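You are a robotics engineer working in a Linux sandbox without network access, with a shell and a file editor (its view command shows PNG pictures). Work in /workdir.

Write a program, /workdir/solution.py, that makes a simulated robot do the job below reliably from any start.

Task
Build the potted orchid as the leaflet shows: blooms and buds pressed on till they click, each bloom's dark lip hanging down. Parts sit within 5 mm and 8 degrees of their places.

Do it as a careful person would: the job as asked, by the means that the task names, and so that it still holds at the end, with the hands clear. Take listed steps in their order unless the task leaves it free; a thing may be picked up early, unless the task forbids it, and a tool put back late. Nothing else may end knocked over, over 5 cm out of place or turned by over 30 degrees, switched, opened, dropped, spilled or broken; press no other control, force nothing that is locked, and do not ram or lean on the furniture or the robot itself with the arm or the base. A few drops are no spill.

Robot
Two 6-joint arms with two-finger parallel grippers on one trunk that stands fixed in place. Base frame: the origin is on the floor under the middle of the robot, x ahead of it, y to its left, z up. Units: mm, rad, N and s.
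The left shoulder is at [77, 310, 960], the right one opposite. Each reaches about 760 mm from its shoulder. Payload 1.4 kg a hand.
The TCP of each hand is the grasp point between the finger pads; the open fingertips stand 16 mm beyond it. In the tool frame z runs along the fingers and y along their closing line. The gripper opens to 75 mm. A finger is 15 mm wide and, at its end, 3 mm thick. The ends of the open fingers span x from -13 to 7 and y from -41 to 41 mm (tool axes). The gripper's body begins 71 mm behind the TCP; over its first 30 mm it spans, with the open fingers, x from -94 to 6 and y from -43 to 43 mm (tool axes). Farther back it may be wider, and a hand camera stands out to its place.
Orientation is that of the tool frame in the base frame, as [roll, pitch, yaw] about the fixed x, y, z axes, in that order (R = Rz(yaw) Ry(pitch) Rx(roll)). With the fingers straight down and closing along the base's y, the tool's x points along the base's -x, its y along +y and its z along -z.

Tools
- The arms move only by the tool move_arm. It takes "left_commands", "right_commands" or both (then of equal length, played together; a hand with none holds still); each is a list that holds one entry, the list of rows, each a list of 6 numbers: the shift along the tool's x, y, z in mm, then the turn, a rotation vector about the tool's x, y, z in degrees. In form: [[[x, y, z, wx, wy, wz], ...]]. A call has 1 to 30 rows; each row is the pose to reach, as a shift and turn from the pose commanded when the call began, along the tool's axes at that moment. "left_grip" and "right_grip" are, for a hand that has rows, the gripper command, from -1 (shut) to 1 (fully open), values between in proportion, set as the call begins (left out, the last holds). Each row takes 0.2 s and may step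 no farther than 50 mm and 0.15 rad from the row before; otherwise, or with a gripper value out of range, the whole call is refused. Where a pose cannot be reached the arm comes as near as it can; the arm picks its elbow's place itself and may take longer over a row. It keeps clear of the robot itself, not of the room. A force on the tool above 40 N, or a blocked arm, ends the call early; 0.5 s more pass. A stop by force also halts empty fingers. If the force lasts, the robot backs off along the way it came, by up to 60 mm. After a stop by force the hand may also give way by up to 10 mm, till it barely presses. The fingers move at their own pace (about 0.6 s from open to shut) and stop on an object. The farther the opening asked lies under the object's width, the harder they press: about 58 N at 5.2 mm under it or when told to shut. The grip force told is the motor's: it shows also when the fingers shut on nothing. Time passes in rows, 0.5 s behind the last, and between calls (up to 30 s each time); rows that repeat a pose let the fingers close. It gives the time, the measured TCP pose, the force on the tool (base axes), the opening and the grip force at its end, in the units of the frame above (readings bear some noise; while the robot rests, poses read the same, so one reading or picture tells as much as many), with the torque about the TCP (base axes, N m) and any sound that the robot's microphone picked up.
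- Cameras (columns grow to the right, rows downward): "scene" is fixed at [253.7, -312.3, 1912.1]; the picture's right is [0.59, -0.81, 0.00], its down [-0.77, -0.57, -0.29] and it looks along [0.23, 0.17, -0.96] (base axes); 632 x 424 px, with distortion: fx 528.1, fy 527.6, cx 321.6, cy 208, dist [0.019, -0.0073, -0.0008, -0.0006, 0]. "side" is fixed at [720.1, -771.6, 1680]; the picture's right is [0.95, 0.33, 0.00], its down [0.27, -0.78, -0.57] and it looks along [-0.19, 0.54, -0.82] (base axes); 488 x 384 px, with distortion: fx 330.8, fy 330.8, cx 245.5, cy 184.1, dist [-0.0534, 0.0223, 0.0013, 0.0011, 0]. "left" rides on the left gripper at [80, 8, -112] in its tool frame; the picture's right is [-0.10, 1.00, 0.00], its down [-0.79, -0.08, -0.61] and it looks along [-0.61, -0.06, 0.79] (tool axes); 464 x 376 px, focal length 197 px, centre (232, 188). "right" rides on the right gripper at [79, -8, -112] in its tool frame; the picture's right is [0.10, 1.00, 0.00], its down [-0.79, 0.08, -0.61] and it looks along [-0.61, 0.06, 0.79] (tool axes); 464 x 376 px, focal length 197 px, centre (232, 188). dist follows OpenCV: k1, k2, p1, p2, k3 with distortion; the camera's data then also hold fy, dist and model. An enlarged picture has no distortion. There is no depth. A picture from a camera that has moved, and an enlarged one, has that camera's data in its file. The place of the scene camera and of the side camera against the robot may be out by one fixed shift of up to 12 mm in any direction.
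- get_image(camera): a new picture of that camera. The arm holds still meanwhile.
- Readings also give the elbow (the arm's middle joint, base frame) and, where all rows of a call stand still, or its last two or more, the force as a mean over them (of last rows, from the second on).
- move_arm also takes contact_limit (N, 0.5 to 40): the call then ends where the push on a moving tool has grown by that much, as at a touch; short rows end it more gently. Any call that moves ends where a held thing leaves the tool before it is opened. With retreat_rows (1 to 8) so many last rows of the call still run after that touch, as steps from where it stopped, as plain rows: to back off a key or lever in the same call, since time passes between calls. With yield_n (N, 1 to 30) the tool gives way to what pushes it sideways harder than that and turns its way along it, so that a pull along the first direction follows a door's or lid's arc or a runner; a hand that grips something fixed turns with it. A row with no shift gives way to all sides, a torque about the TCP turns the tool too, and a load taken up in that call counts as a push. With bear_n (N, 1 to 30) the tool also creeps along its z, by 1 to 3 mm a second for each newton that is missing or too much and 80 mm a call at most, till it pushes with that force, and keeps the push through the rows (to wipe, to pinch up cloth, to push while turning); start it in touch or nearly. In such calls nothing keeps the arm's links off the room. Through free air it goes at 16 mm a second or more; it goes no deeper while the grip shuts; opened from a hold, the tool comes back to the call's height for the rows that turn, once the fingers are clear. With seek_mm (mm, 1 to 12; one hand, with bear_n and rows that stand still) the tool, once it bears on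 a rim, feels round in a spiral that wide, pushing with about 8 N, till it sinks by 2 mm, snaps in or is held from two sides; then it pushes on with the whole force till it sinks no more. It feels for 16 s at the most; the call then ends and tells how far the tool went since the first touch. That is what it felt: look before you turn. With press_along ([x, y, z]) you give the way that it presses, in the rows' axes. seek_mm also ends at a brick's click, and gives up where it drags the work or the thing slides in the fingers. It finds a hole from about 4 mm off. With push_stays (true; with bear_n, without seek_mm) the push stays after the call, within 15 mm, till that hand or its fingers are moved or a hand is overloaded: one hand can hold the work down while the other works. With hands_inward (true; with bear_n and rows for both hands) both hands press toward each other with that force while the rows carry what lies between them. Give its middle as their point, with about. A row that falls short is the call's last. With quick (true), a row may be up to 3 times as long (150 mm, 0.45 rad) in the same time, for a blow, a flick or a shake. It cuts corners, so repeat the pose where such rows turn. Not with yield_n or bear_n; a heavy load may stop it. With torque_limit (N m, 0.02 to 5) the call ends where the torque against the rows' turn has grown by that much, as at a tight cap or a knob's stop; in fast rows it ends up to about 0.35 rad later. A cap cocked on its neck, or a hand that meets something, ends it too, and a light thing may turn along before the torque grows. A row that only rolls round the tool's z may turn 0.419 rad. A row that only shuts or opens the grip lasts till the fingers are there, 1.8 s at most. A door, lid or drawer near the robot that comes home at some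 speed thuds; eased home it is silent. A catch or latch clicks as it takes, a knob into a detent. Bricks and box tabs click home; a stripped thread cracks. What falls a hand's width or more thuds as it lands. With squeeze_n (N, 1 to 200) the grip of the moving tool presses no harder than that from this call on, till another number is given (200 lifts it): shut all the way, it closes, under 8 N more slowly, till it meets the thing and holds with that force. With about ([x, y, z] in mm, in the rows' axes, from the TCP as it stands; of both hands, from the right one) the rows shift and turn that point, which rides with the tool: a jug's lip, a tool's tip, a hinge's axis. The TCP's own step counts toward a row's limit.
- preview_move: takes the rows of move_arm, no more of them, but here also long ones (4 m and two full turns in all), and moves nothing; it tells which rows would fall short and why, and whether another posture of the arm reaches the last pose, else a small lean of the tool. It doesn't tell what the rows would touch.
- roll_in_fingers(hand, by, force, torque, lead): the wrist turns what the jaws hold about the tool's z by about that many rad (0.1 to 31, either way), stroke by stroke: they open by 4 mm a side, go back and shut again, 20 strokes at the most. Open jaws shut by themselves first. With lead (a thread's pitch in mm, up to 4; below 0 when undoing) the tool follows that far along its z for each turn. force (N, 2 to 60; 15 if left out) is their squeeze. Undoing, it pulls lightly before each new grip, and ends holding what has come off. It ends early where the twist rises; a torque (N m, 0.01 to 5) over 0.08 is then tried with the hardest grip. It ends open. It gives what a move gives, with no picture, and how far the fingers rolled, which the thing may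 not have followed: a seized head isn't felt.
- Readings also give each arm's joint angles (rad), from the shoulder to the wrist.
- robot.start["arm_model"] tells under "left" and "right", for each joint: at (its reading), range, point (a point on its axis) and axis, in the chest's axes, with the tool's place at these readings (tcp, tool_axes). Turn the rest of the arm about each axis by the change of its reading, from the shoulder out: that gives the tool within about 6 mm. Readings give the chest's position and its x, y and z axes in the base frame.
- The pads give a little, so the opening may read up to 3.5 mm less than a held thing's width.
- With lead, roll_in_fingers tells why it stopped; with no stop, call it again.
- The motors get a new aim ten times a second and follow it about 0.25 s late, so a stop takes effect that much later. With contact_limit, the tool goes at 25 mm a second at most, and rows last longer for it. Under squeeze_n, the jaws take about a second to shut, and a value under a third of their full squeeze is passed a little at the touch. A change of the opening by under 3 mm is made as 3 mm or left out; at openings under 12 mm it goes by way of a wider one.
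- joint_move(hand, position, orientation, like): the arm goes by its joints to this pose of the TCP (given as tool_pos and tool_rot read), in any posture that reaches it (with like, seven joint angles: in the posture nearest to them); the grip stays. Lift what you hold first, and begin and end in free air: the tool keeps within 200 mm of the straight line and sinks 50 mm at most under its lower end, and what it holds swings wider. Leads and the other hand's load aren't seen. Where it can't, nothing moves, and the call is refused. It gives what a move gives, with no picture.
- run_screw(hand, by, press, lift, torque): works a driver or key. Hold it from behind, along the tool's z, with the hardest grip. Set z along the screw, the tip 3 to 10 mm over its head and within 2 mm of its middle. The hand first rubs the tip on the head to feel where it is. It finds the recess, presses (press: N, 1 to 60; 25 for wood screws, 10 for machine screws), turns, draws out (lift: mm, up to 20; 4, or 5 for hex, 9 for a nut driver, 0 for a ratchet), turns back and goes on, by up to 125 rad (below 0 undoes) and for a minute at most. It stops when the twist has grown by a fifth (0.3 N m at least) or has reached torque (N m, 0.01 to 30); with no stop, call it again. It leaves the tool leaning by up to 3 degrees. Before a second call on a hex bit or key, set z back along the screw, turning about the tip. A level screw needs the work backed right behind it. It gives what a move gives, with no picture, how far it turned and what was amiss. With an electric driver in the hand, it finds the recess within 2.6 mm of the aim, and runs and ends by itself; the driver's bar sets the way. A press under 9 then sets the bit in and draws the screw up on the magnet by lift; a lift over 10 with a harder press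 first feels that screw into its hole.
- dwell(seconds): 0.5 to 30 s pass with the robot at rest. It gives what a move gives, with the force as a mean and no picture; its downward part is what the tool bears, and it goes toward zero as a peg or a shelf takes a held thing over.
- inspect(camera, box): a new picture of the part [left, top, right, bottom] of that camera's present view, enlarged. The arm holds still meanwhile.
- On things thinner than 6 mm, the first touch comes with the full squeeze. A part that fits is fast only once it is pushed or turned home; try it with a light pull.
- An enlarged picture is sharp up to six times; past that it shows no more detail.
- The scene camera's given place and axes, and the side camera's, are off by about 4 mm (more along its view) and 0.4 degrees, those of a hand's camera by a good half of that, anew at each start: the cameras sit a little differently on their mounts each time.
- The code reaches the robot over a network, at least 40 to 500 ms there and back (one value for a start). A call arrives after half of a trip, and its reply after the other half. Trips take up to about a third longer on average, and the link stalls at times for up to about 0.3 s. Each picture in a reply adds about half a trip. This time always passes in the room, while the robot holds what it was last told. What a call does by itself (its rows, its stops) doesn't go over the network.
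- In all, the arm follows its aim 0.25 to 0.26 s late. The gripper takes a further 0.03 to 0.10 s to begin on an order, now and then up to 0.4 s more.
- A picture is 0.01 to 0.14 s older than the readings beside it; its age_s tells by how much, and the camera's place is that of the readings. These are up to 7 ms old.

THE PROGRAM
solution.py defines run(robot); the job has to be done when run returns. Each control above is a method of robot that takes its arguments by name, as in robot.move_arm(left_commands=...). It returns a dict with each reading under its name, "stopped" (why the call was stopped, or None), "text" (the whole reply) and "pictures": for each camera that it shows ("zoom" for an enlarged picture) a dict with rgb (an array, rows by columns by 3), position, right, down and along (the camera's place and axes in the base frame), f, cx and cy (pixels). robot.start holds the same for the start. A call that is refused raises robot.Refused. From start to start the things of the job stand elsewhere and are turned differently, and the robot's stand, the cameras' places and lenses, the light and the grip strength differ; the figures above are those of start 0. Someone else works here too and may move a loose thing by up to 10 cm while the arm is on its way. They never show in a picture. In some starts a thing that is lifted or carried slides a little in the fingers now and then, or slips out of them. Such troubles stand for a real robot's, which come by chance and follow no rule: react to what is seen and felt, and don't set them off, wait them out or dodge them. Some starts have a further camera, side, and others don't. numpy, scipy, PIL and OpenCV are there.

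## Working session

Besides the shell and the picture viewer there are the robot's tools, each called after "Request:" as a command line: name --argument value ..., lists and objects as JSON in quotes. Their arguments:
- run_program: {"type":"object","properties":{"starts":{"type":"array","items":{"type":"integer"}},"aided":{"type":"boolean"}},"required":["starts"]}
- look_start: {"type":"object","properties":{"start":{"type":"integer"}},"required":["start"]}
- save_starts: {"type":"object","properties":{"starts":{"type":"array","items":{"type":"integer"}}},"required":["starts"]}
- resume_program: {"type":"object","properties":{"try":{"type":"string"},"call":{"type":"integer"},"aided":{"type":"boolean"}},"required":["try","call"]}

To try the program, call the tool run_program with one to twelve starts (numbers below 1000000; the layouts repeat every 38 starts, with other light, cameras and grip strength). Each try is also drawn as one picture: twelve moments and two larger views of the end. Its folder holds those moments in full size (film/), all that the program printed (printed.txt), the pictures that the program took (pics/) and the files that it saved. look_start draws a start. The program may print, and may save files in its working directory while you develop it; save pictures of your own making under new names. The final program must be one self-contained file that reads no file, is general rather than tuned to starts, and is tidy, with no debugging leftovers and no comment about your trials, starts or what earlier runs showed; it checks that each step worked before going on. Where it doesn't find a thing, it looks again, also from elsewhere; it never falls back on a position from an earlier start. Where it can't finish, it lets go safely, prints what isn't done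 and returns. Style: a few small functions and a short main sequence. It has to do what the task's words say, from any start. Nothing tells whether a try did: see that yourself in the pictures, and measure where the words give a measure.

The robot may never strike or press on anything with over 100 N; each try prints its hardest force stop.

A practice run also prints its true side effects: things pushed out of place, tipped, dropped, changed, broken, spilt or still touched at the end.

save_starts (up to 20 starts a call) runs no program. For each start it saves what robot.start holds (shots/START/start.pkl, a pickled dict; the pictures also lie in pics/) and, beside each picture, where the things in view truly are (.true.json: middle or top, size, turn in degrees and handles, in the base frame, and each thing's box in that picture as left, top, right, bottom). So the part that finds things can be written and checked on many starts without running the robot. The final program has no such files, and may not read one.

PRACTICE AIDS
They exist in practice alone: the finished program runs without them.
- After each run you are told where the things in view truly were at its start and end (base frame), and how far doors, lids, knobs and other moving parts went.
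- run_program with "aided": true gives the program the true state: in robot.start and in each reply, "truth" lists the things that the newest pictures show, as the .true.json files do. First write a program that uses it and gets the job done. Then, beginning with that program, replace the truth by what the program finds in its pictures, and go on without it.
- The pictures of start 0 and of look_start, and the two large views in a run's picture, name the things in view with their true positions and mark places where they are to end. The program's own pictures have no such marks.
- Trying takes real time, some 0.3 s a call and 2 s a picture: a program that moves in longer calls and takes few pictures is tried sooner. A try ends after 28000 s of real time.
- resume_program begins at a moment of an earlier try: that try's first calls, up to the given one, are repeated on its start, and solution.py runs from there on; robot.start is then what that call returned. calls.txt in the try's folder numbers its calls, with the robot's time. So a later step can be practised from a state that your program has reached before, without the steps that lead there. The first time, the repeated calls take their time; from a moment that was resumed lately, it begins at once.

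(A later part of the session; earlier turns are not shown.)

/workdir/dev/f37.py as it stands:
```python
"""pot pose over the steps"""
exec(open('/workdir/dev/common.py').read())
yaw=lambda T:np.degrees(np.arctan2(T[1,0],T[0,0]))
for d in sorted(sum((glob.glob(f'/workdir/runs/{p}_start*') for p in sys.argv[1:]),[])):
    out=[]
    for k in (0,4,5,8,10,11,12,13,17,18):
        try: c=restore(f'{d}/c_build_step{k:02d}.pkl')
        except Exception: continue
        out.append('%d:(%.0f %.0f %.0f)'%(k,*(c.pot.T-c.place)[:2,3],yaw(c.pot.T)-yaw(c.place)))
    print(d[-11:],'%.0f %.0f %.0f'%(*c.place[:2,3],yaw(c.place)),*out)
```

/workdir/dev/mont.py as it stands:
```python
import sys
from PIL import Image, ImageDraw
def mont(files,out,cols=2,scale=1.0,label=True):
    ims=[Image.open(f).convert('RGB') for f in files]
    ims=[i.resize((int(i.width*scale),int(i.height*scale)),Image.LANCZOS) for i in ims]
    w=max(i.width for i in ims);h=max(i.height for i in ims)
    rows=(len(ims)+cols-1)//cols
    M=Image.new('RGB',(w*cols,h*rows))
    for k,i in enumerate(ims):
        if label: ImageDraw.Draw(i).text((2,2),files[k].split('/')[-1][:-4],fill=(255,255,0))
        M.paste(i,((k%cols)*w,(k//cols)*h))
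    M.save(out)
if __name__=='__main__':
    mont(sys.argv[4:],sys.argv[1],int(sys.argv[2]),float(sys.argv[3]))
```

Request:
run_program --starts '[33,34,35,36]'

```text
start 33: the program ran to its end; ended at 2868 s after 1307 calls; force stops 0; side effects: none; picture: runs/049_start33/film.png
truly, at the start (base frame, mm): orchid pot middle [656.0, -97.0, 779.0], turned -134.0 degrees; long orchid leaf middle [475.0, -84.0, 770.0], turned 0.0 degrees; long orchid leaf middle [475.0, 52.0, 770.0], turned 0.0 degrees; short orchid leaf middle [455.0, -16.0, 770.0], turned 0.0 degrees; short orchid leaf middle [375.0, 15.0, 749.0], turned 105.0 degrees; tall flower spike middle [623.0, 249.0, 759.0], turned -41.0 degrees; short flower spike middle [648.0, -369.0, 759.0], turned -140.0 degrees; orchid bloom middle [418.0, 126.0, 757.0], turned -159.0 degrees; orchid bloom middle [499.0, 139.0, 757.0], turned -51.0 degrees; orchid bloom middle [420.0, 208.0, 757.0], turned -106.0 degrees; orchid bloom middle [494.0, 213.0, 757.0], turned -36.0 degrees; orchid bloom middle [582.0, 48.0, 749.0], turned -57.0 degrees; orchid bloom middle [488.0, 457.0, 749.0], turned -60.0 degrees; orchid bud middle [410.0, 355.0, 761.0], turned -86.0 degrees; orchid bloom middle [446.0, -232.0, 757.0], turned -92.0 degrees; orchid bloom middle [520.0, -234.0, 757.0], turned -57.0 degrees
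truly, at the end (base frame, mm): orchid pot middle [533.0, -107.0, 779.0], turned -102.0 degrees; long orchid leaf middle [514.0, -196.0, 818.0], turned -102.0 degrees; long orchid leaf middle [552.0, -18.0, 818.0], turned 78.0 degrees; short orchid leaf middle [596.0, -120.0, 819.0], turned -12.0 degrees; short orchid leaf middle [469.0, -93.0, 819.0], turned 168.0 degrees; tall flower spike middle [548.0, -3.0, 897.0], turned -102.0 degrees; short flower spike middle [510.0, -199.0, 882.0], turned -102.0 degrees; orchid bloom middle [534.0, -17.0, 936.0], turned -102.0 degrees; orchid bloom middle [542.0, 26.0, 962.0], turned -102.0 degrees; orchid bloom middle [523.0, -70.0, 943.0], turned -102.0 degrees; orchid bloom middle [532.0, -19.0, 990.0], turned -102.0 degrees; orchid bloom middle [508.0, -160.0, 890.0], turned -102.0 degrees; orchid bloom middle [528.0, -50.0, 893.0], turned -102.0 degrees; orchid bud middle [551.0, 89.0, 984.0], turned -102.0 degrees; orchid bloom middle [512.0, -143.0, 941.0], turned -102.0 degrees; orchid bloom middle [492.0, -240.0, 946.0], turned -102.0 degrees
done 19 troubles 2 calls 1307 t 2868.3 pics 434 cpu 555 real 3729

start 34: the program ran to its end; ended at 3181 s after 1389 calls; force stops 0; side effects: none; picture: runs/049_start34/film.png
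truly, at the start (base frame, mm): orchid pot middle [672.0, 68.0, 779.0], turned 97.0 degrees; long orchid leaf middle [488.0, -30.0, 770.0], turned 0.0 degrees; long orchid leaf middle [429.0, 67.0, 750.0], turned 178.0 degrees; short orchid leaf middle [567.0, 76.0, 749.0], turned 99.0 degrees; short orchid leaf middle [468.0, -99.0, 770.0], turned 0.0 degrees; tall flower spike middle [640.0, 336.0, 759.0], turned -39.0 degrees; short flower spike middle [614.0, -286.0, 759.0], turned -136.0 degrees; orchid bloom middle [408.0, 193.0, 757.0], turned -103.0 degrees; orchid bloom middle [480.0, 176.0, 757.0], turned -68.0 degrees; orchid bloom middle [425.0, 265.0, 757.0], turned -123.0 degrees; orchid bloom middle [420.0, 379.0, 749.0], turned -71.0 degrees; orchid bloom middle [450.0, 542.0, 749.0], turned 133.0 degrees; orchid bloom middle [514.0, 320.0, 757.0], turned -148.0 degrees; orchid bud middle [362.0, 322.0, 747.0], turned -98.0 degrees; orchid bloom middle [382.0, -172.0, 749.0], turned -139.0 degrees; orchid bloom middle [612.0, -59.0, 749.0], turned 154.0 degrees
truly, at the end (base frame, mm): orchid pot middle [509.0, -85.0, 779.0], turned 80.0 degrees; long orchid leaf middle [525.0, 5.0, 818.0], turned 80.0 degrees; long orchid leaf middle [493.0, -174.0, 818.0], turned -100.0 degrees; short orchid leaf middle [573.0, -97.0, 819.0], turned -10.0 degrees; short orchid leaf middle [445.0, -73.0, 819.0], turned 170.0 degrees; tall flower spike middle [521.0, 19.0, 897.0], turned -100.0 degrees; short flower spike middle [487.0, -178.0, 882.0], turned -100.0 degrees; orchid bloom middle [518.0, 72.0, 1012.0], turned -100.0 degrees; orchid bloom middle [484.0, -138.0, 889.0], turned -100.0 degrees; orchid bloom middle [508.0, 5.0, 936.0], turned -100.0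 degrees; orchid bloom middle [506.0, 3.0, 990.0], turned -100.0 degrees; orchid bloom middle [503.0, -29.0, 893.0], turned -100.0 degrees; orchid bloom middle [498.0, -49.0, 943.0], turned -100.0 degrees; orchid bud middle [522.0, 111.0, 984.0], turned -101.0 degrees; orchid bloom middle [487.0, -122.0, 941.0], turned -100.0 degrees; orchid bloom middle [515.0, 48.0, 962.0], turned -100.0 degrees
done 19 troubles 2 calls 1389 t 3181.3 pics 436 cpu 522 real 3877

start 35: the program ran to its end; ended at 3906 s after 1683 calls; force stops 0; side effects: none; picture: runs/049_start35/film.png
truly, at the start (base frame, mm): orchid pot middle [538.0, -50.0, 779.0], turned -90.0 degrees; long orchid leaf middle [345.0, -112.0, 750.0], turned 11.0 degrees; long orchid leaf middle [366.0, 65.0, 770.0], turned 2.0 degrees; short orchid leaf middle [525.0, 104.0, 749.0], turned -28.0 degrees; short orchid leaf middle [447.0, -166.0, 749.0], turned 5.0 degrees; tall flower spike middle [612.0, 355.0, 759.0], turned 19.0 degrees; short flower spike middle [516.0, -349.0, 759.0], turned -146.0 degrees; orchid bloom middle [299.0, 133.0, 757.0], turned -95.0 degrees; orchid bloom middle [414.0, 433.0, 749.0], turned 165.0 degrees; orchid bloom middle [388.0, 222.0, 757.0], turned 125.0 degrees; orchid bloom middle [447.0, 139.0, 749.0], turned 162.0 degrees; orchid bloom middle [400.0, 359.0, 757.0], turned 111.0 degrees; orchid bloom middle [632.0, 51.0, 749.0], turned 88.0 degrees; orchid bud middle [305.0, 332.0, 755.0], turned -102.0 degrees; orchid bloom middle [323.0, -234.0, 757.0], turned -90.0 degrees; orchid bloom middle [430.0, -42.0, 749.0], turned 40.0 degrees
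truly, at the end (base frame, mm): orchid pot middle [431.0, -45.0, 779.0], turned -116.0 degrees; long orchid leaf middle [471.0, 36.0, 818.0], turned 64.0 degrees; long orchid leaf middle [390.0, -127.0, 818.0], turned -116.0 degrees; short orchid leaf middle [489.0, -74.0, 819.0], turned -26.0 degrees; short orchid leaf middle [372.0, -16.0, 819.0], turned 154.0 degrees; tall flower spike middle [471.0, 52.0, 897.0], turned -116.0 degrees; short flower spike middle [385.0, -129.0, 882.0], turned -116.0 degrees; orchid bloom middle [454.0, 41.0, 936.0], turned -116.0 degrees; orchid bloom middle [430.0, -7.0, 943.0], turned -116.0 degrees; orchid bloom middle [473.0, 81.0, 962.0], turned -116.0 degrees; orchid bloom middle [483.0, 103.0, 1012.0], turned -116.0 degrees; orchid bloom middle [440.0, 10.0, 893.0], turned -116.0 degrees; orchid bloom middle [632.0, 51.0, 749.0], turned 88.0 degrees; orchid bud middle [337.0, -196.0, 964.0], turned 63.0 degrees; orchid bloom middle [393.0, -91.0, 890.0], turned -116.0 degrees; orchid bloom middle [452.0, 40.0, 990.0], turned -116.0 degrees
done 18 troubles 18 calls 1683 t 3905.8 pics 655 cpu 576 real 4921

start 36: the program ran to its end; ended at 3439 s after 1704 calls; force stops 0; side effects: none; picture: runs/049_start36/film.png
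truly, at the start (base frame, mm): orchid pot middle [571.0, 111.0, 779.0], turned -19.0 degrees; long orchid leaf middle [371.0, 51.0, 760.0], turned -11.0 degrees; long orchid leaf middle [368.0, 133.0, 750.0], turned 175.0 degrees; short orchid leaf middle [649.0, -46.0, 749.0], turned 7.0 degrees; short orchid leaf middle [412.0, -59.0, 762.0], turned -170.0 degrees; tall flower spike middle [573.0, 349.0, 759.0], turned -41.0 degrees; short flower spike middle [583.0, -231.0, 759.0], turned -132.0 degrees; orchid bloom middle [395.0, 217.0, 757.0], turned -82.0 degrees; orchid bloom middle [524.0, -38.0, 749.0], turned 166.0 degrees; orchid bloom middle [353.0, 428.0, 757.0], turned 70.0 degrees; orchid bloom middle [458.0, 300.0, 757.0], turned -32.0 degrees; orchid bloom middle [374.0, 363.0, 757.0], turned -72.0 degrees; orchid bloom middle [447.0, 373.0, 757.0], turned -127.0 degrees; orchid bud middle [406.0, 558.0, 747.0], turned -144.0 degrees; orchid bloom middle [391.0, -195.0, 757.0], turned -86.0 degrees; orchid bloom middle [464.0, -191.0, 757.0], turned -51.0 degrees
truly, at the end (base frame, mm): orchid pot middle [484.0, -28.0, 779.0], turned -97.0 degrees; long orchid leaf middle [495.0, 62.0, 818.0], turned 83.0 degrees; long orchid leaf middle [474.0, -118.0, 818.0], turned -97.0 degrees; short orchid leaf middle [637.0, 17.0, 768.0], turned 18.0 degrees; short orchid leaf middle [549.0, -36.0, 819.0], turned -7.0 degrees; tall flower spike middle [490.0, 77.0, 897.0], turned -97.0 degrees; short flower spike middle [469.0, -122.0, 882.0], turned -97.0 degrees; orchid bloom middle [477.0, 61.0, 936.0], turned -97.0 degrees; orchid bloom middle [471.0, 7.0, 943.0], turned -97.0 degrees; orchid bloom middle [483.0, 129.0, 1012.0], turned -97.0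 degrees; orchid bloom middle [482.0, 104.0, 962.0], turned -97.0 degrees; orchid bloom middle [474.0, 28.0, 893.0], turned -97.0 degrees; orchid bloom middle [476.0, 59.0, 990.0], turned -97.0 degrees; orchid bud middle [485.0, 168.0, 984.0], turned -92.0 degrees; orchid bloom middle [464.0, -83.0, 889.0], turned -97.0 degrees; orchid bloom middle [458.0, -125.0, 982.0], turned -97.0 degrees
done 18 troubles 17 calls 1704 t 3438.7 pics 714 cpu 590 real 4150
```

```bash
cd /workdir; for r in 33 34 35 36; do echo == $r; grep -n "TROUBLE\|TXT\|Not done" runs/049_start$r/log.txt | grep -v snap | cut -c1-170; done
```

```text
== 33
39:  [113|301] TROUBLE the pot isn't where it was
== 34
124:  [214|541] TROUBLE the fingertips missed the pot's slots
== 35
626:  [803] TXT heard: thud
639: [812|1886] TROUBLE the bud isn't in its seat
870: [1115|2527] TROUBLE a bloom isn't where it was
1024: [1302|3011] TROUBLE no hand gets hold of a bloom
1034: [1320|3056] TROUBLE no hand gets hold of a bloom
1044: [1336|3093] TROUBLE no hand gets hold of a bloom
1054: [1352|3129] TROUBLE no hand gets hold of a bloom
1064: [1368|3165] TROUBLE no hand gets hold of a bloom
1074: [1384|3202] TROUBLE no hand gets hold of a bloom
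1084: [1400|3239] TROUBLE no hand gets hold of a bloom
1094: [1416|3276] TROUBLE no hand gets hold of a bloom
1131:  [1461|3371] TROUBLE a place is beyond the left arm's reach
1305: [1568|3641] TROUBLE no hand gets hold of a bloom
1315: [1585|3683] TROUBLE no hand gets hold of a bloom
1325: [1601|3719] TROUBLE no hand gets hold of a bloom
1335: [1617|3754] TROUBLE no hand gets hold of a bloom
1345: [1633|3790] TROUBLE no hand gets hold of a bloom
1355: [1649|3825] TROUBLE no hand gets hold of a bloom
1365: [1665|3860] TROUBLE no hand gets hold of a bloom
1375: [1681|3896] TROUBLE no hand gets hold of a bloom
1379:Not done: bloom on the short spike
== 36
58:  [128] TXT left hand out of reach, approached as far as the arm can: row 1 (row 1: the arm can't take that pose from this posture; short by 0.0 mm and 0.07 rad)
59:  [129|345] TROUBLE the left arm fell short: out of reach
217:   [315|685] TROUBLE the fingers missed a short leaf
228:  [344|731] TROUBLE a short leaf isn't where it was
239:  [372|783] TROUBLE a short leaf isn't where it was
250: [401|828] TROUBLE no hand gets hold of a short leaf
260: [428|867] TROUBLE no hand gets hold of a short leaf
270: [455|906] TROUBLE no hand gets hold of a short leaf
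280: [482|945] TROUBLE no hand gets hold of a short leaf
290: [509|985] TROUBLE no hand gets hold of a short leaf
755:   [1026|2093] TROUBLE no hand gets to pinch the bloom
763:   [1029|2096] TROUBLE no hand gets to pinch the bloom
766:   [1029|2096] TROUBLE no hand gets to pinch the bloom
769:   [1029|2096] TROUBLE no hand gets to pinch the bloom
820:  [1094|2261] TROUBLE the fingers missed a bloom
1258: [1522|3222] TROUBLE no grasp takes a short leaf to its place
1263: [1545|3245] TROUBLE no grasp takes a short leaf to its place
1268: [1567|3263] TROUBLE no grasp takes a short leaf to its place
1273: [1589|3282] TROUBLE no grasp takes a short leaf to its place
1278: [1611|3300] TROUBLE no grasp takes a short leaf to its place
1283: [1633|3319] TROUBLE no grasp takes a short leaf to its place
1288: [1655|3338] TROUBLE no grasp takes a short leaf to its place
1293: [1677|3356] TROUBLE no grasp takes a short leaf to its place
1323:    [1697|3416] TROUBLE no hand gets to pinch the bloom
1331:Not done: short leaf on the pot
```

View /workdir/runs/049_start35/film.png

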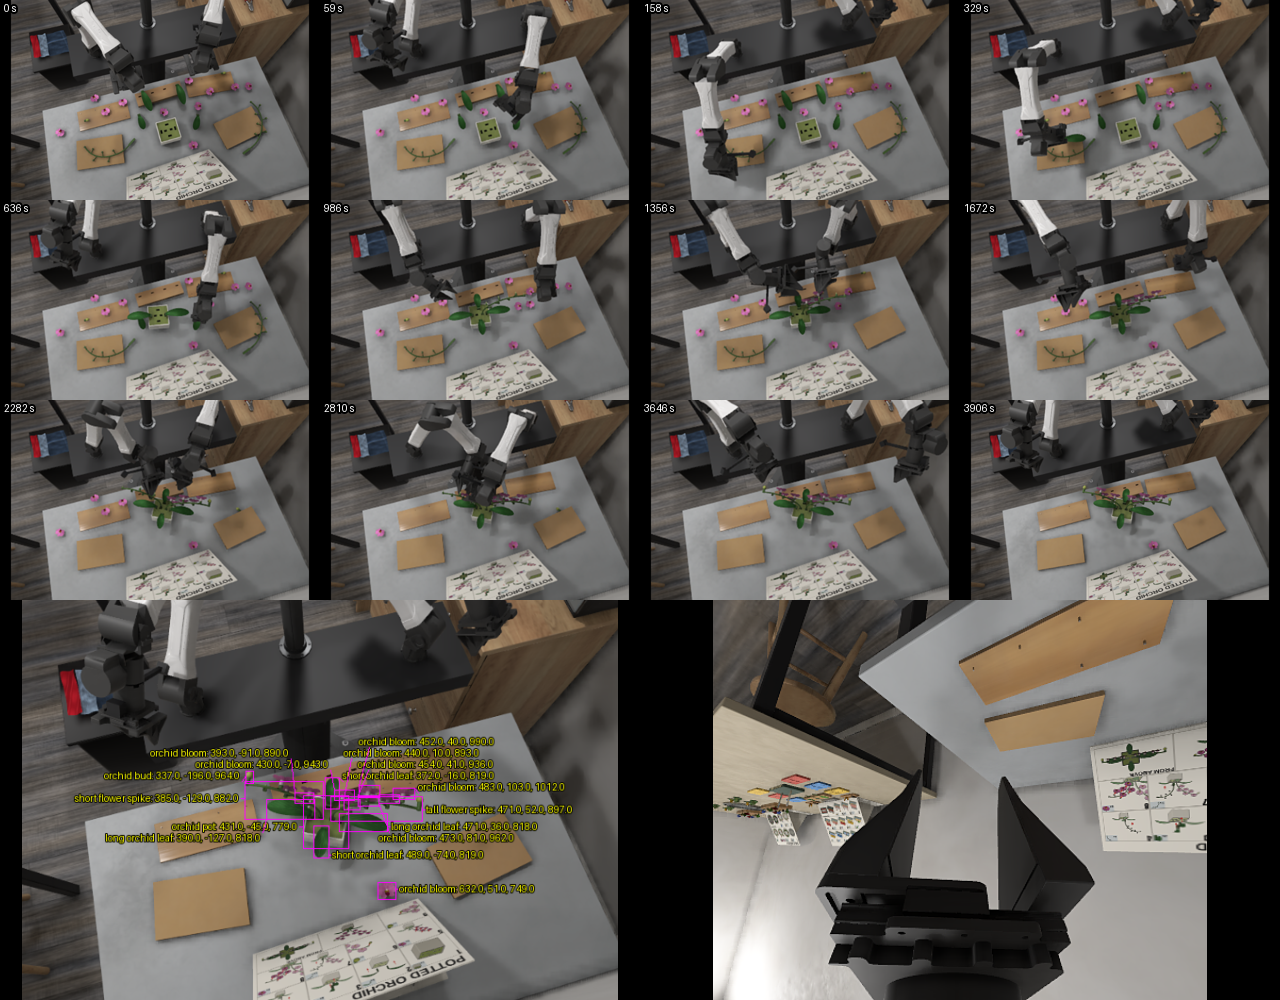

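```bash
cd /workdir; export OMP_NUM_THREADS=1 OPENBLAS_NUM_THREADS=1; python dev/f37.py 049 | cut -c1-400; sed -n 150,250p runs/049_start36/log.txt | grep -v "offset\|wiggle\|watch\|-> True" | cut -c1-190
```

```text
049_start33 540 -105 -10 0:(-2 -1 -0) 4:(-3 -3 -1) 5:(-1 -1 -0) 8:(-0 -2 -0) 10:(2 3 -0) 11:(-4 5 -0) 12:(-4 3 -0) 13:(-1 -1 -2) 17:(-0 -2 -2) 18:(-7 -1 -2)
049_start34 506 -95 -10 0:(2 3 0) 4:(-1 1 0) 5:(0 1 0) 8:(-1 2 0) 10:(-1 0 0) 11:(-1 0 0) 12:(0 3 0) 13:(2 -0 0) 17:(1 -0 0) 18:(-1 -3 0)
049_start35 460 -75 -10 0:(1 -1 -1) 4:(-1 -1 -1) 5:(-2 7 4) 8:(-9 8 4) 10:(-5 10 4) 11:(-3 8 0) 12:(-34 38 -20) 13:(-27 31 -17) 17:(-26 32 -14) 18:(-26 32 -14)
049_start36 492 -35 -5 0:(1 1 0) 4:(0 0 1) 5:(0 1 1) 8:(0 3 1) 10:(-2 4 -3) 11:(0 4 -3) 12:(1 4 -3) 13:(0 1 -2) 17:(1 1 -1) 18:(-1 -1 -2)
  [242|538] locate True pot 0.87 [ 0.7  0.1  0.9 -0.  -0.  -0.1] long leaf 0.83 [-0.1  0.5  0.6  0.5  0.5 -0.1]
  [242|538] release right pot@[491 -35 779]
 [245|543] check_seat [right,left] #1 long leaf
  [247|543] locate True pot 0.88 [ 0.2 -0.7  1.   0.   0.   0.2] long leaf 0.80 [ 1.1  0.5  0.3 -0.4  1.7 -0. ]
  [247|543] -> [0.2,2.2] cpu 0.1
CHECKPOINT c_build_step02 call 247 t 543 pics 99 cpu 135 real 695
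[247|543] build_step #2 short leaf
 [247|543] find_stopover short leaf@[ 557 -212  759] S[519. -37. 794.]
  [247|543] -> [0.7,S[ 521. -245.  742.]] cpu 4.4
 [247|543] move_aside short leaf@[ 557 -212  759] S[ 521. -245.  742.]
  [247|543] examine right short leaf@[ 557 -212  759] T[ 583. -202.  787.]
   [251|558] locate True short leaf 0.93 [ 6.7  2.9 -2.6  0.3 -1.7  0.4]
  [251|558] grasp right short leaf@[ 554 -216  754] 143
   [256|567] approach right  miss [-1.1 -2.3  0.2] 0.3deg F [-10.7, -3.6, 0.5]
   [257|569] enter right  miss [-0.2 -0.4  0.3] 0.3deg F [-11.7, -3.8, 1.4]
   [259|572] shut right 35 N width 12.9
   [259|572] take right short leaf tcp in thing [-5.7  0.8 38.6] z [ 0.2   0.01 -0.98] y [-0.   -1.   -0.01] tilt 23
  [259|572] lift right
  [260|574] check_hold right
   [261|574] locate True short leaf 0.88 [-0.1  0.2 -1.   0.5 -1.2 -0.5]
  [261|574] lay_down right T[ 521. -245.  742.]
   [262|578] check_hold right
    [263|578] locate True short leaf 0.91 [0.  0.3 1.4 0.6 1.  0.7]
   [264|581] enter right  miss [ 0.  -0.6  1.1] 0.2deg F [1.4, -1.1, 2.6]
   [264|581] release right
 [267|586] examine right short leaf@[ 533 -288  754] T[ 523. -253.  788.]
  [271|594] locate True short leaf 0.84 [ 2.  -1.4 -3.1 -0.9  0.1  0. ]
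 [271|594] grasp right short leaf@[ 532 -288  750] 976
  [276|604] approach right  miss [ 0.5 -0.3  1.9] 0.4deg F [0.3, -0.1, 3.5]
  [278|607] enter right  miss [-0.3 -0.7 -0.5] 0.4deg F [-0.5, 1.2, 2.4]
  [280|609] shut right 35 N width 12.9
  [280|609] take right short leaf tcp in thing [-10.1  -0.1  41.5] z [ 0.74  0.01 -0.67] y [-0.01  1.    0.  ] tilt 21
 [280|609] lift right
 [281|612] check_hold right
  [282|612] locate True short leaf 0.75 [-0.8 -0.1 -0.9 -0.3  3.5  0.7]
 [284|623] put_in right #2 short leaf
  [288|632] locate True pot 0.89 [ 0.6 -0.  -1.5 -0.1  0.  -0.2] short leaf 0.48 [ 3.5  0.3 -0.8  0.9 -5.1 -0.6]
  [289|634] approach right  miss [-0.2  0.6  1.1] 0.2deg F [0.0, 2.0, 2.5]
  [291|634] locate True pot 0.88 [ 0.4 -0.3 -0.3  0.   0.  -0. ] short leaf 0.63 [-0.1  0.   0.1  0.   0.5 -1.1]
  [294|640] locate True pot 0.90 [ 0.1 -0.3  0.  -0.  -0.  -0.1] short leaf 0.81 [-0.3 -0.   0.7 -0.1  0.8 -0.9]
  [298|645] locate True pot 0.85 [ 0.7 -0.1  0.7  0.  -0.  -0.2] short leaf 0.81 [ 0.5  0.4 -2.   0.3 -0.3  0.9]
  [298|645] release right pot@[493 -36 779]
 [301|650] check_seat [right,left] #2 short leaf
  [303|650] locate True pot 0.88 [-0.8  1.2  0.3  0.  -0.   0.2] short leaf 0.65 [-1.2  1.7  1.  -1.4  1.8 -0.2]
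  [303|650] -> [0.7,2.6] cpu 0.2
CHECKPOINT c_build_step03 call 303 t 650 pics 116 cpu 147 real 820
[303|650] build_step #3 short leaf
 [303|650] find_stopover short leaf@[657 -50 749] S[464. -33. 794.]
  [303|650] -> [20.0,S[ 478. -416.  742.]] cpu 9.4
 [303|650] move_aside short leaf@[657 -50 749] S[ 478. -416.  742.]
  [303|650] examine right short leaf@[657 -50 749] T[672. -63. 772.]
   [307|671] locate True short leaf 0.60 [-1.6 -2.2 -0.2 -0.1  0.5  0.5]
  [307|671] grasp right short leaf@[656 -52 749] 3233
   [310|677] approach right  miss [-0.6 -0.5 -0.7] 0.4deg F [-11.6, -3.5, 3.4]
   [311|679] enter right  miss [ 1.3 -0.3  0.5] 0.2deg F [-12.9, -3.8, 4.3]
   [313|681] shut right 35 N width 0.0
   [315|685] TROUBLE the fingers missed a short leaf
build_step: the fingers missed a short leaf
[315|685] free_hands
[319|701] search
[339|713] build_step #3 short leaf
 [339|713] find_stopover short leaf@[644  12 749] S[464. -33. 794.]
  [339|713] -> [3.9,S[ 434. -236.  742.]] cpu 2.9
 [339|713] move_aside short leaf@[644  12 749] S[ 434. -236.  742.]
  [339|713] examine right short leaf@[644  12 749] T[662.   2. 772.]
   [344|731] locate False short leaf 0.05 [-0. -0.  0.  0.  0. -0.]
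   [344|731] find_stray short leaf []
  [344|731] TROUBLE a short leaf isn't where it was
build_step: a short leaf isn't where it was
[344|731] free_hands
[347|743] search
[367|755] build_step #3 short leaf
 [367|755] find_stopover short leaf@[644  12 749] S[464. -33. 794.]
  [367|755] -> [20.0,S[ 478. -378.  742.]] cpu 13.6
 [367|755] move_aside short leaf@[644  12 749] S[ 478. -378.  742.]
  [367|755] examine right short leaf@[644  12 749] T[664.   5. 769.]
   [372|783] locate False short leaf 0.04 [-0.  0.  0. -0. -0.  0.]
   [372|783] find_stray short leaf []
  [372|783] TROUBLE a short leaf isn't where it was
build_step: a short leaf isn't where it was
[372|783] free_hands
[375|795] search
[395|807] build_step #3 short leaf
 [395|807] sweep short leaf
 [397|814] find_stopover short leaf@[638  13 771] S[464. -33. 794.]
  [397|814] -> [inf] cpu 2.7
 [397|814] move_aside short leaf@[638  13 771]
  [397|814] examine left short leaf@[638  13 771]
   [401|828] locate True short leaf 0.93 [ 15.   -1.4  -6.1  -1.  -17.6   7.6]
 [401|828] TROUBLE no hand gets hold of a short leaf
```

View /workdir/runs/049_start36/film.png

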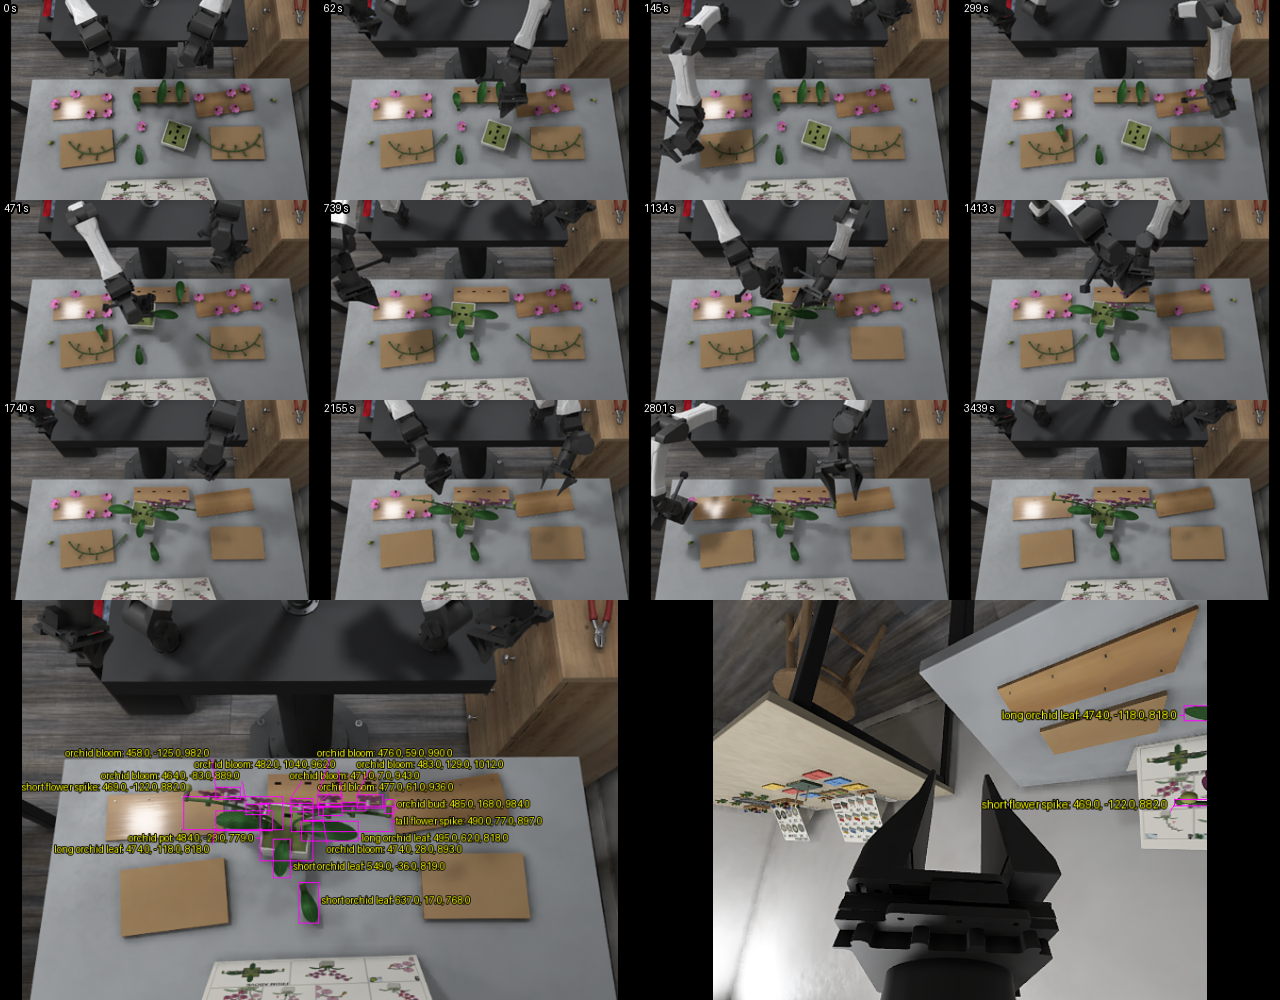

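```bash
cd /workdir; export OMP_NUM_THREADS=1 OPENBLAS_NUM_THREADS=1; awk '/CHECKPOINT c_build_step11/{f=1} /CHECKPOINT c_build_step12/{f=0} f' runs/049_start35/log.txt | grep -v "watch\|-> True" | cut -c1-200 | head -80; r=runs/049_start36; python dev/mont.py /tmp/a.jpg 1 0.9 $r/f0307.jpg $r/f0344.jpg $r/f0401.jpg
```

```text
CHECKPOINT c_build_step11 call 699 t 1633 pics 246 cpu 235 real 2102
[699|1633] build_step #11 bud
 [699|1633] examine left bud@[314 330 755] T[314. 333. 765.]
  [703|1652] locate True bud 0.92 [ 2.1 -6.4  7.7 -0.8  0.4  1.7]
 [703|1652] grasp left bud@[309 339 760] 254
  [706|1658] approach left  miss [-0.7 -0.7 -1.3] 0.2deg F [0.7, 2.0, 2.6]
  [707|1660] enter left  miss [ 1.1 -0.1  0.1] 0.2deg F [0.1, 2.2, 2.6]
  [709|1663] shut left 25 N width 14.4
  [709|1663] take left bud tcp in thing [ 9.5  1.  17.7] z [-0.95  0.   -0.31] y [0. 1. 0.] tilt 8
 [709|1663] lift left
 [710|1666] check_hold left
  [711|1666] locate True bud 0.82 [-0.1  0.2 -1.6  0.3 -0.1 -0.4]
 [714|1680] put_in left #11 bud
  [718|1690] locate True tall spike 0.75 [-1.2 -1.4  0.5  0.   0.7  0.9] bud 0.77 [-0.5 -0.1 -0.5  0.1  0.2  0.3]
  [718|1690]    offset 6.3 24.3 0.9deg [  4.1   4.8  24.3  -1.2  -0.3 159. ]
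  [719|1693] approach left  miss [-0.1  0.1 -0.1] 0.3deg F [-8.3, -1.8, 0.0]
  [721|1693] locate True tall spike 0.81 [-0.3 -0.2  1.6 -0.5  0.1  0. ] bud 0.80 [-7.4 -1.6  1.9 -5.5 25.2  0.8]
  [721|1693]    offset 7.5 12.4 25.6deg [  7.4  -1.6  12.4 -36.1  -1.7 157.2]
  [723|1701] approach left  miss [ 1.2  0.4 -0.1] 0.5deg F [-7.3, 1.7, -0.4]
  [725|1701] locate True tall spike 0.82 [ 0.2 -0.5  0.4  0.1 -0.2 -0.2] bud 0.79 [  7.4   1.5   1.7   5.5 -25.2  -0.7]
  [725|1701]    offset 9.3 11.4 26.0deg [ -9.3   0.8  11.4  36.5   1.2 155.6]
  [728|1710] approach left  miss [0.7 1.9 5.3] 1.3deg F [-8.0, 1.0, 0.8]
  [730|1710] locate True tall spike 0.86 [ 0.2 -0.3  0.4  0.3  0.8 -0. ] bud 0.74 [-0.   0.  -0.2 -0.2 -0.6  0. ]
  [730|1710]    offset 6.3 5.8 1.1deg [ -2.6   5.7   5.8  -0.3  -1.5 160.8]
  [734|1715] locate True tall spike 0.56 [-0.3  0.6 -0.1  0.3  5.3 -0.1] bud 0.68 [ 0.1 -0.   0.  -0.1  0.2  0.4]
  [734|1715]    offset 6.2 5.6 6.3deg [ -2.3   5.8   5.6  -8.8  -1.8 160.9]
  [735|1719] pinch #11 bud bud@[454 127 983] 0
   [735|1719]    offset 3.7 -8.6 6.3deg [  2.4  -2.8  -8.6  -8.9  -0.3 160.3]
   [738|1729] locate False tall spike 0.43 [-1.4  2.4  0.5 -1.4 -6.   1.1] bud 0.19 [  5.4   3.  -22.5  -0.8   6.1   1.2]
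   [741|1738] approach right  miss [ 1.9 -2.2 -4.7] 1.3deg F [-10.6, -11.3, -3.6]
   [742|1740] enter right  miss [-0.6  5.1 -0.4] 0.6deg F [-9.4, -8.6, -3.0]
   [744|1747] shut right 34 N width 32.4
   [746|1750] shut right 45 N width 32.4
   [748|1752] shut right 58 N width 32.4
   [750|1756] -> [right] cpu 3.0
  [750|1756]    offset 3.7 -8.6 6.3deg [  2.4  -2.8  -8.6  -8.9  -0.3 160.3]
  [750|1756] ease_off [left,right] #11 bud T[460. -51. 780.]
   [750|1756]    offset 3.7 -8.6 6.3deg [  2.4  -2.8  -8.6  -8.9  -0.3 160.3]
  [750|1756] pinch #11 bud bud@[454 127 983] 1
   [750|1756]    offset 3.7 -8.6 6.3deg [  2.4  -2.8  -8.6  -8.9  -0.3 160.3]
   [753|1762] locate True tall spike 0.59 [ -3.2   1.2 -10.4   2.6  -5.3  -0.3] bud 0.46 [ 1.5  2.3 -4.8 -1.2  1.7  0.6]
   [756|1771] approach right  miss [ 4.1 -1.6  5.7] 1.2deg F [-9.3, -10.8, 0.7]
   [759|1775] enter right  miss [14.1  9.   4.5] 3.4deg F [-6.6, -9.0, 1.4]
   [761|1782] shut right 34 N width 35.6
   [763|1785] shut right 45 N width 33.6
   [765|1787] shut right 58 N width 33.6
   [767|1791] -> [right] cpu 1.4
  [767|1791] pinch #11 bud bud@[454 127 983] 2
   [767|1791]    offset 3.7 -8.6 6.3deg [  2.4  -2.8  -8.6  -8.9  -0.3 160.3]
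   [770|1797] locate False tall spike 0.25 [-0.2  0.1 -0.4 -3.  -7.  -0.2] bud 0.44 [-0.5  1.2 -7.1 -2.  -0.7 -0.3]
   [773|1806] approach right  miss [-0.  -2.3 -3.9] 1.2deg F [-11.5, -9.4, -3.5]
   [776|1810] enter right  miss [ 2.7 -3.3 -0.2] 0.9deg F [-11.4, -14.0, -2.4]
   [778|1817] shut right 34 N width 22.4
   [780|1820] shut right 45 N width 20.0
   [782|1822] shut right 58 N width 20.0
   [784|1826] -> [right] cpu 1.4
  [784|1826] pinch #11 bud bud@[454 127 983] 3
   [784|1826]    offset 3.7 -8.6 6.3deg [  2.4  -2.8  -8.6  -8.9  -0.3 160.3]
   [787|1832] locate False tall spike 0.06 [-0.2  0.3 -0.3 -0.1 -2.2  0.1] bud 0.45 [ 0.9  0.1 -6.8 -0.8  2.1  0.1]
   [790|1841] approach right  miss [-1.2 -0.7 -3.4] 0.7deg F [-10.4, -9.7, -5.0]
   [791|1843] enter right  miss [-4.1 -0.9 -0.1] 0.8deg F [-11.1, -10.3, -3.2]
   [793|1846] shut right 34 N width 25.6
   [795|1849] shut right 45 N width 25.2
   [797|1851] shut right 58 N width 25.2
   [799|1855] -> [right] cpu 1.3
  [801|1857] release left tall spike@[455  38 898]
  [803] TXT heard: thud
 [804|1862] check_seat [left] #11 bud
  [805|1862] locate False tall spike 0.22 [ 0.  0. -0.  0.  0.  0.] bud 0.20 [ 0.  0. -0.  0. -0.  0.]
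  [807|1870] locate False tall spike 0.00 [ 0.  0. -0. -0.  0. -0.] bud 0.00 [-0.  0. -0. -0.  0. -0.]
  [809|1876] locate False tall spike 0.25 [-0.  0. -0.  0. -0. -0.] bud 0.13 [-0.  0. -0. -0. -0. -0.]
  [812|1886] locate False tall spike 0.14 [ 0.  0. -0. -0.  0. -0.] bud 0.00 [-0.  0.  0. -0. -0. -0.]
  [812|1886] ->  cpu 3.4
 [812|1886] TROUBLE the bud isn't in its seat
build_step: the bud isn't in its seat
[812|1886] free_hands
[814|1899] search
[823|1899] build_step #11 bud
 [823|1899] examine left bud@[524 334 747] T[516. 327. 757.]
  [827|1927] locate False bud 0.34 [ 0. -0.  0.  0.  0.  0.]
```

View /tmp/a.jpg

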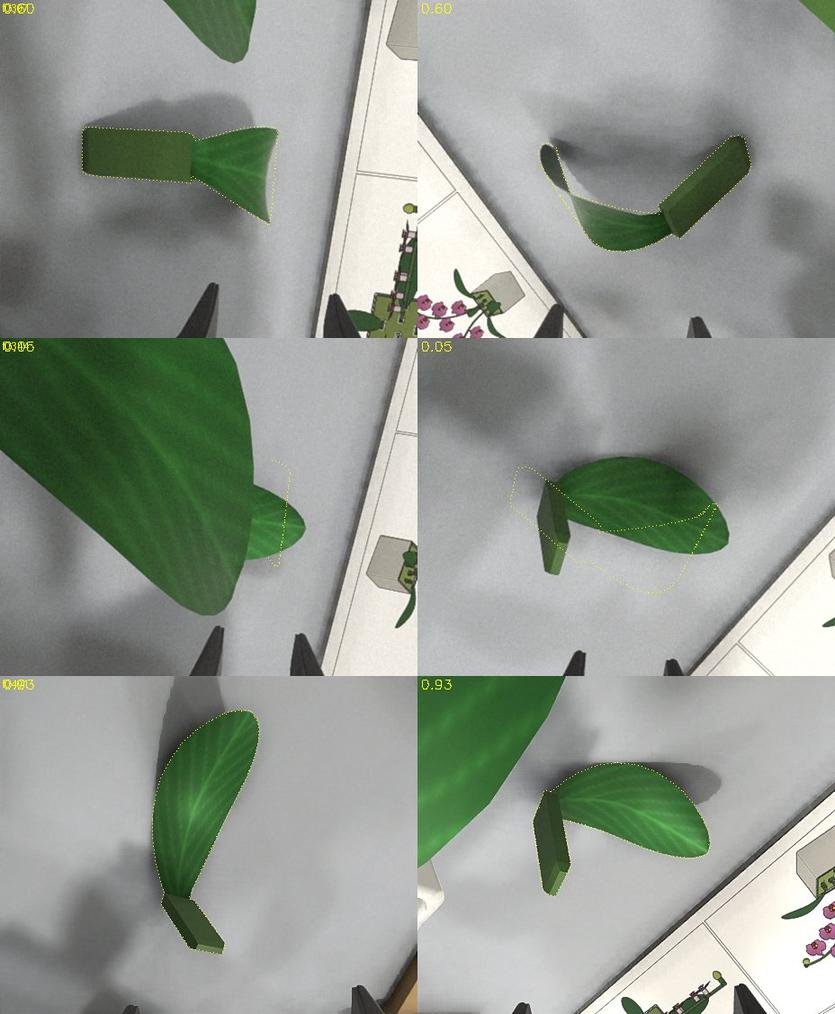

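```bash
cd /workdir; r=runs/049_start35; ls runs/048_start32/f138*.jpg runs/048_start32/f139*.jpg runs/048_start32/f140*; python dev/mont.py /tmp/a.jpg 2 0.8 $r/f0718.jpg $r/f0721.jpg $r/f0725.jpg $r/f0730.jpg $r/f0734.jpg $(ls runs/048_start32/f13[89]*.jpg | tail -3)
```

```text
runs/048_start32/f1382.jpg
runs/048_start32/f1385.jpg
runs/048_start32/f1388.jpg
runs/048_start32/f1391.jpg
runs/048_start32/f1395.jpg
runs/048_start32/f1399.jpg
runs/048_start32/f1403.jpg
runs/048_start32/f1407.jpg
```

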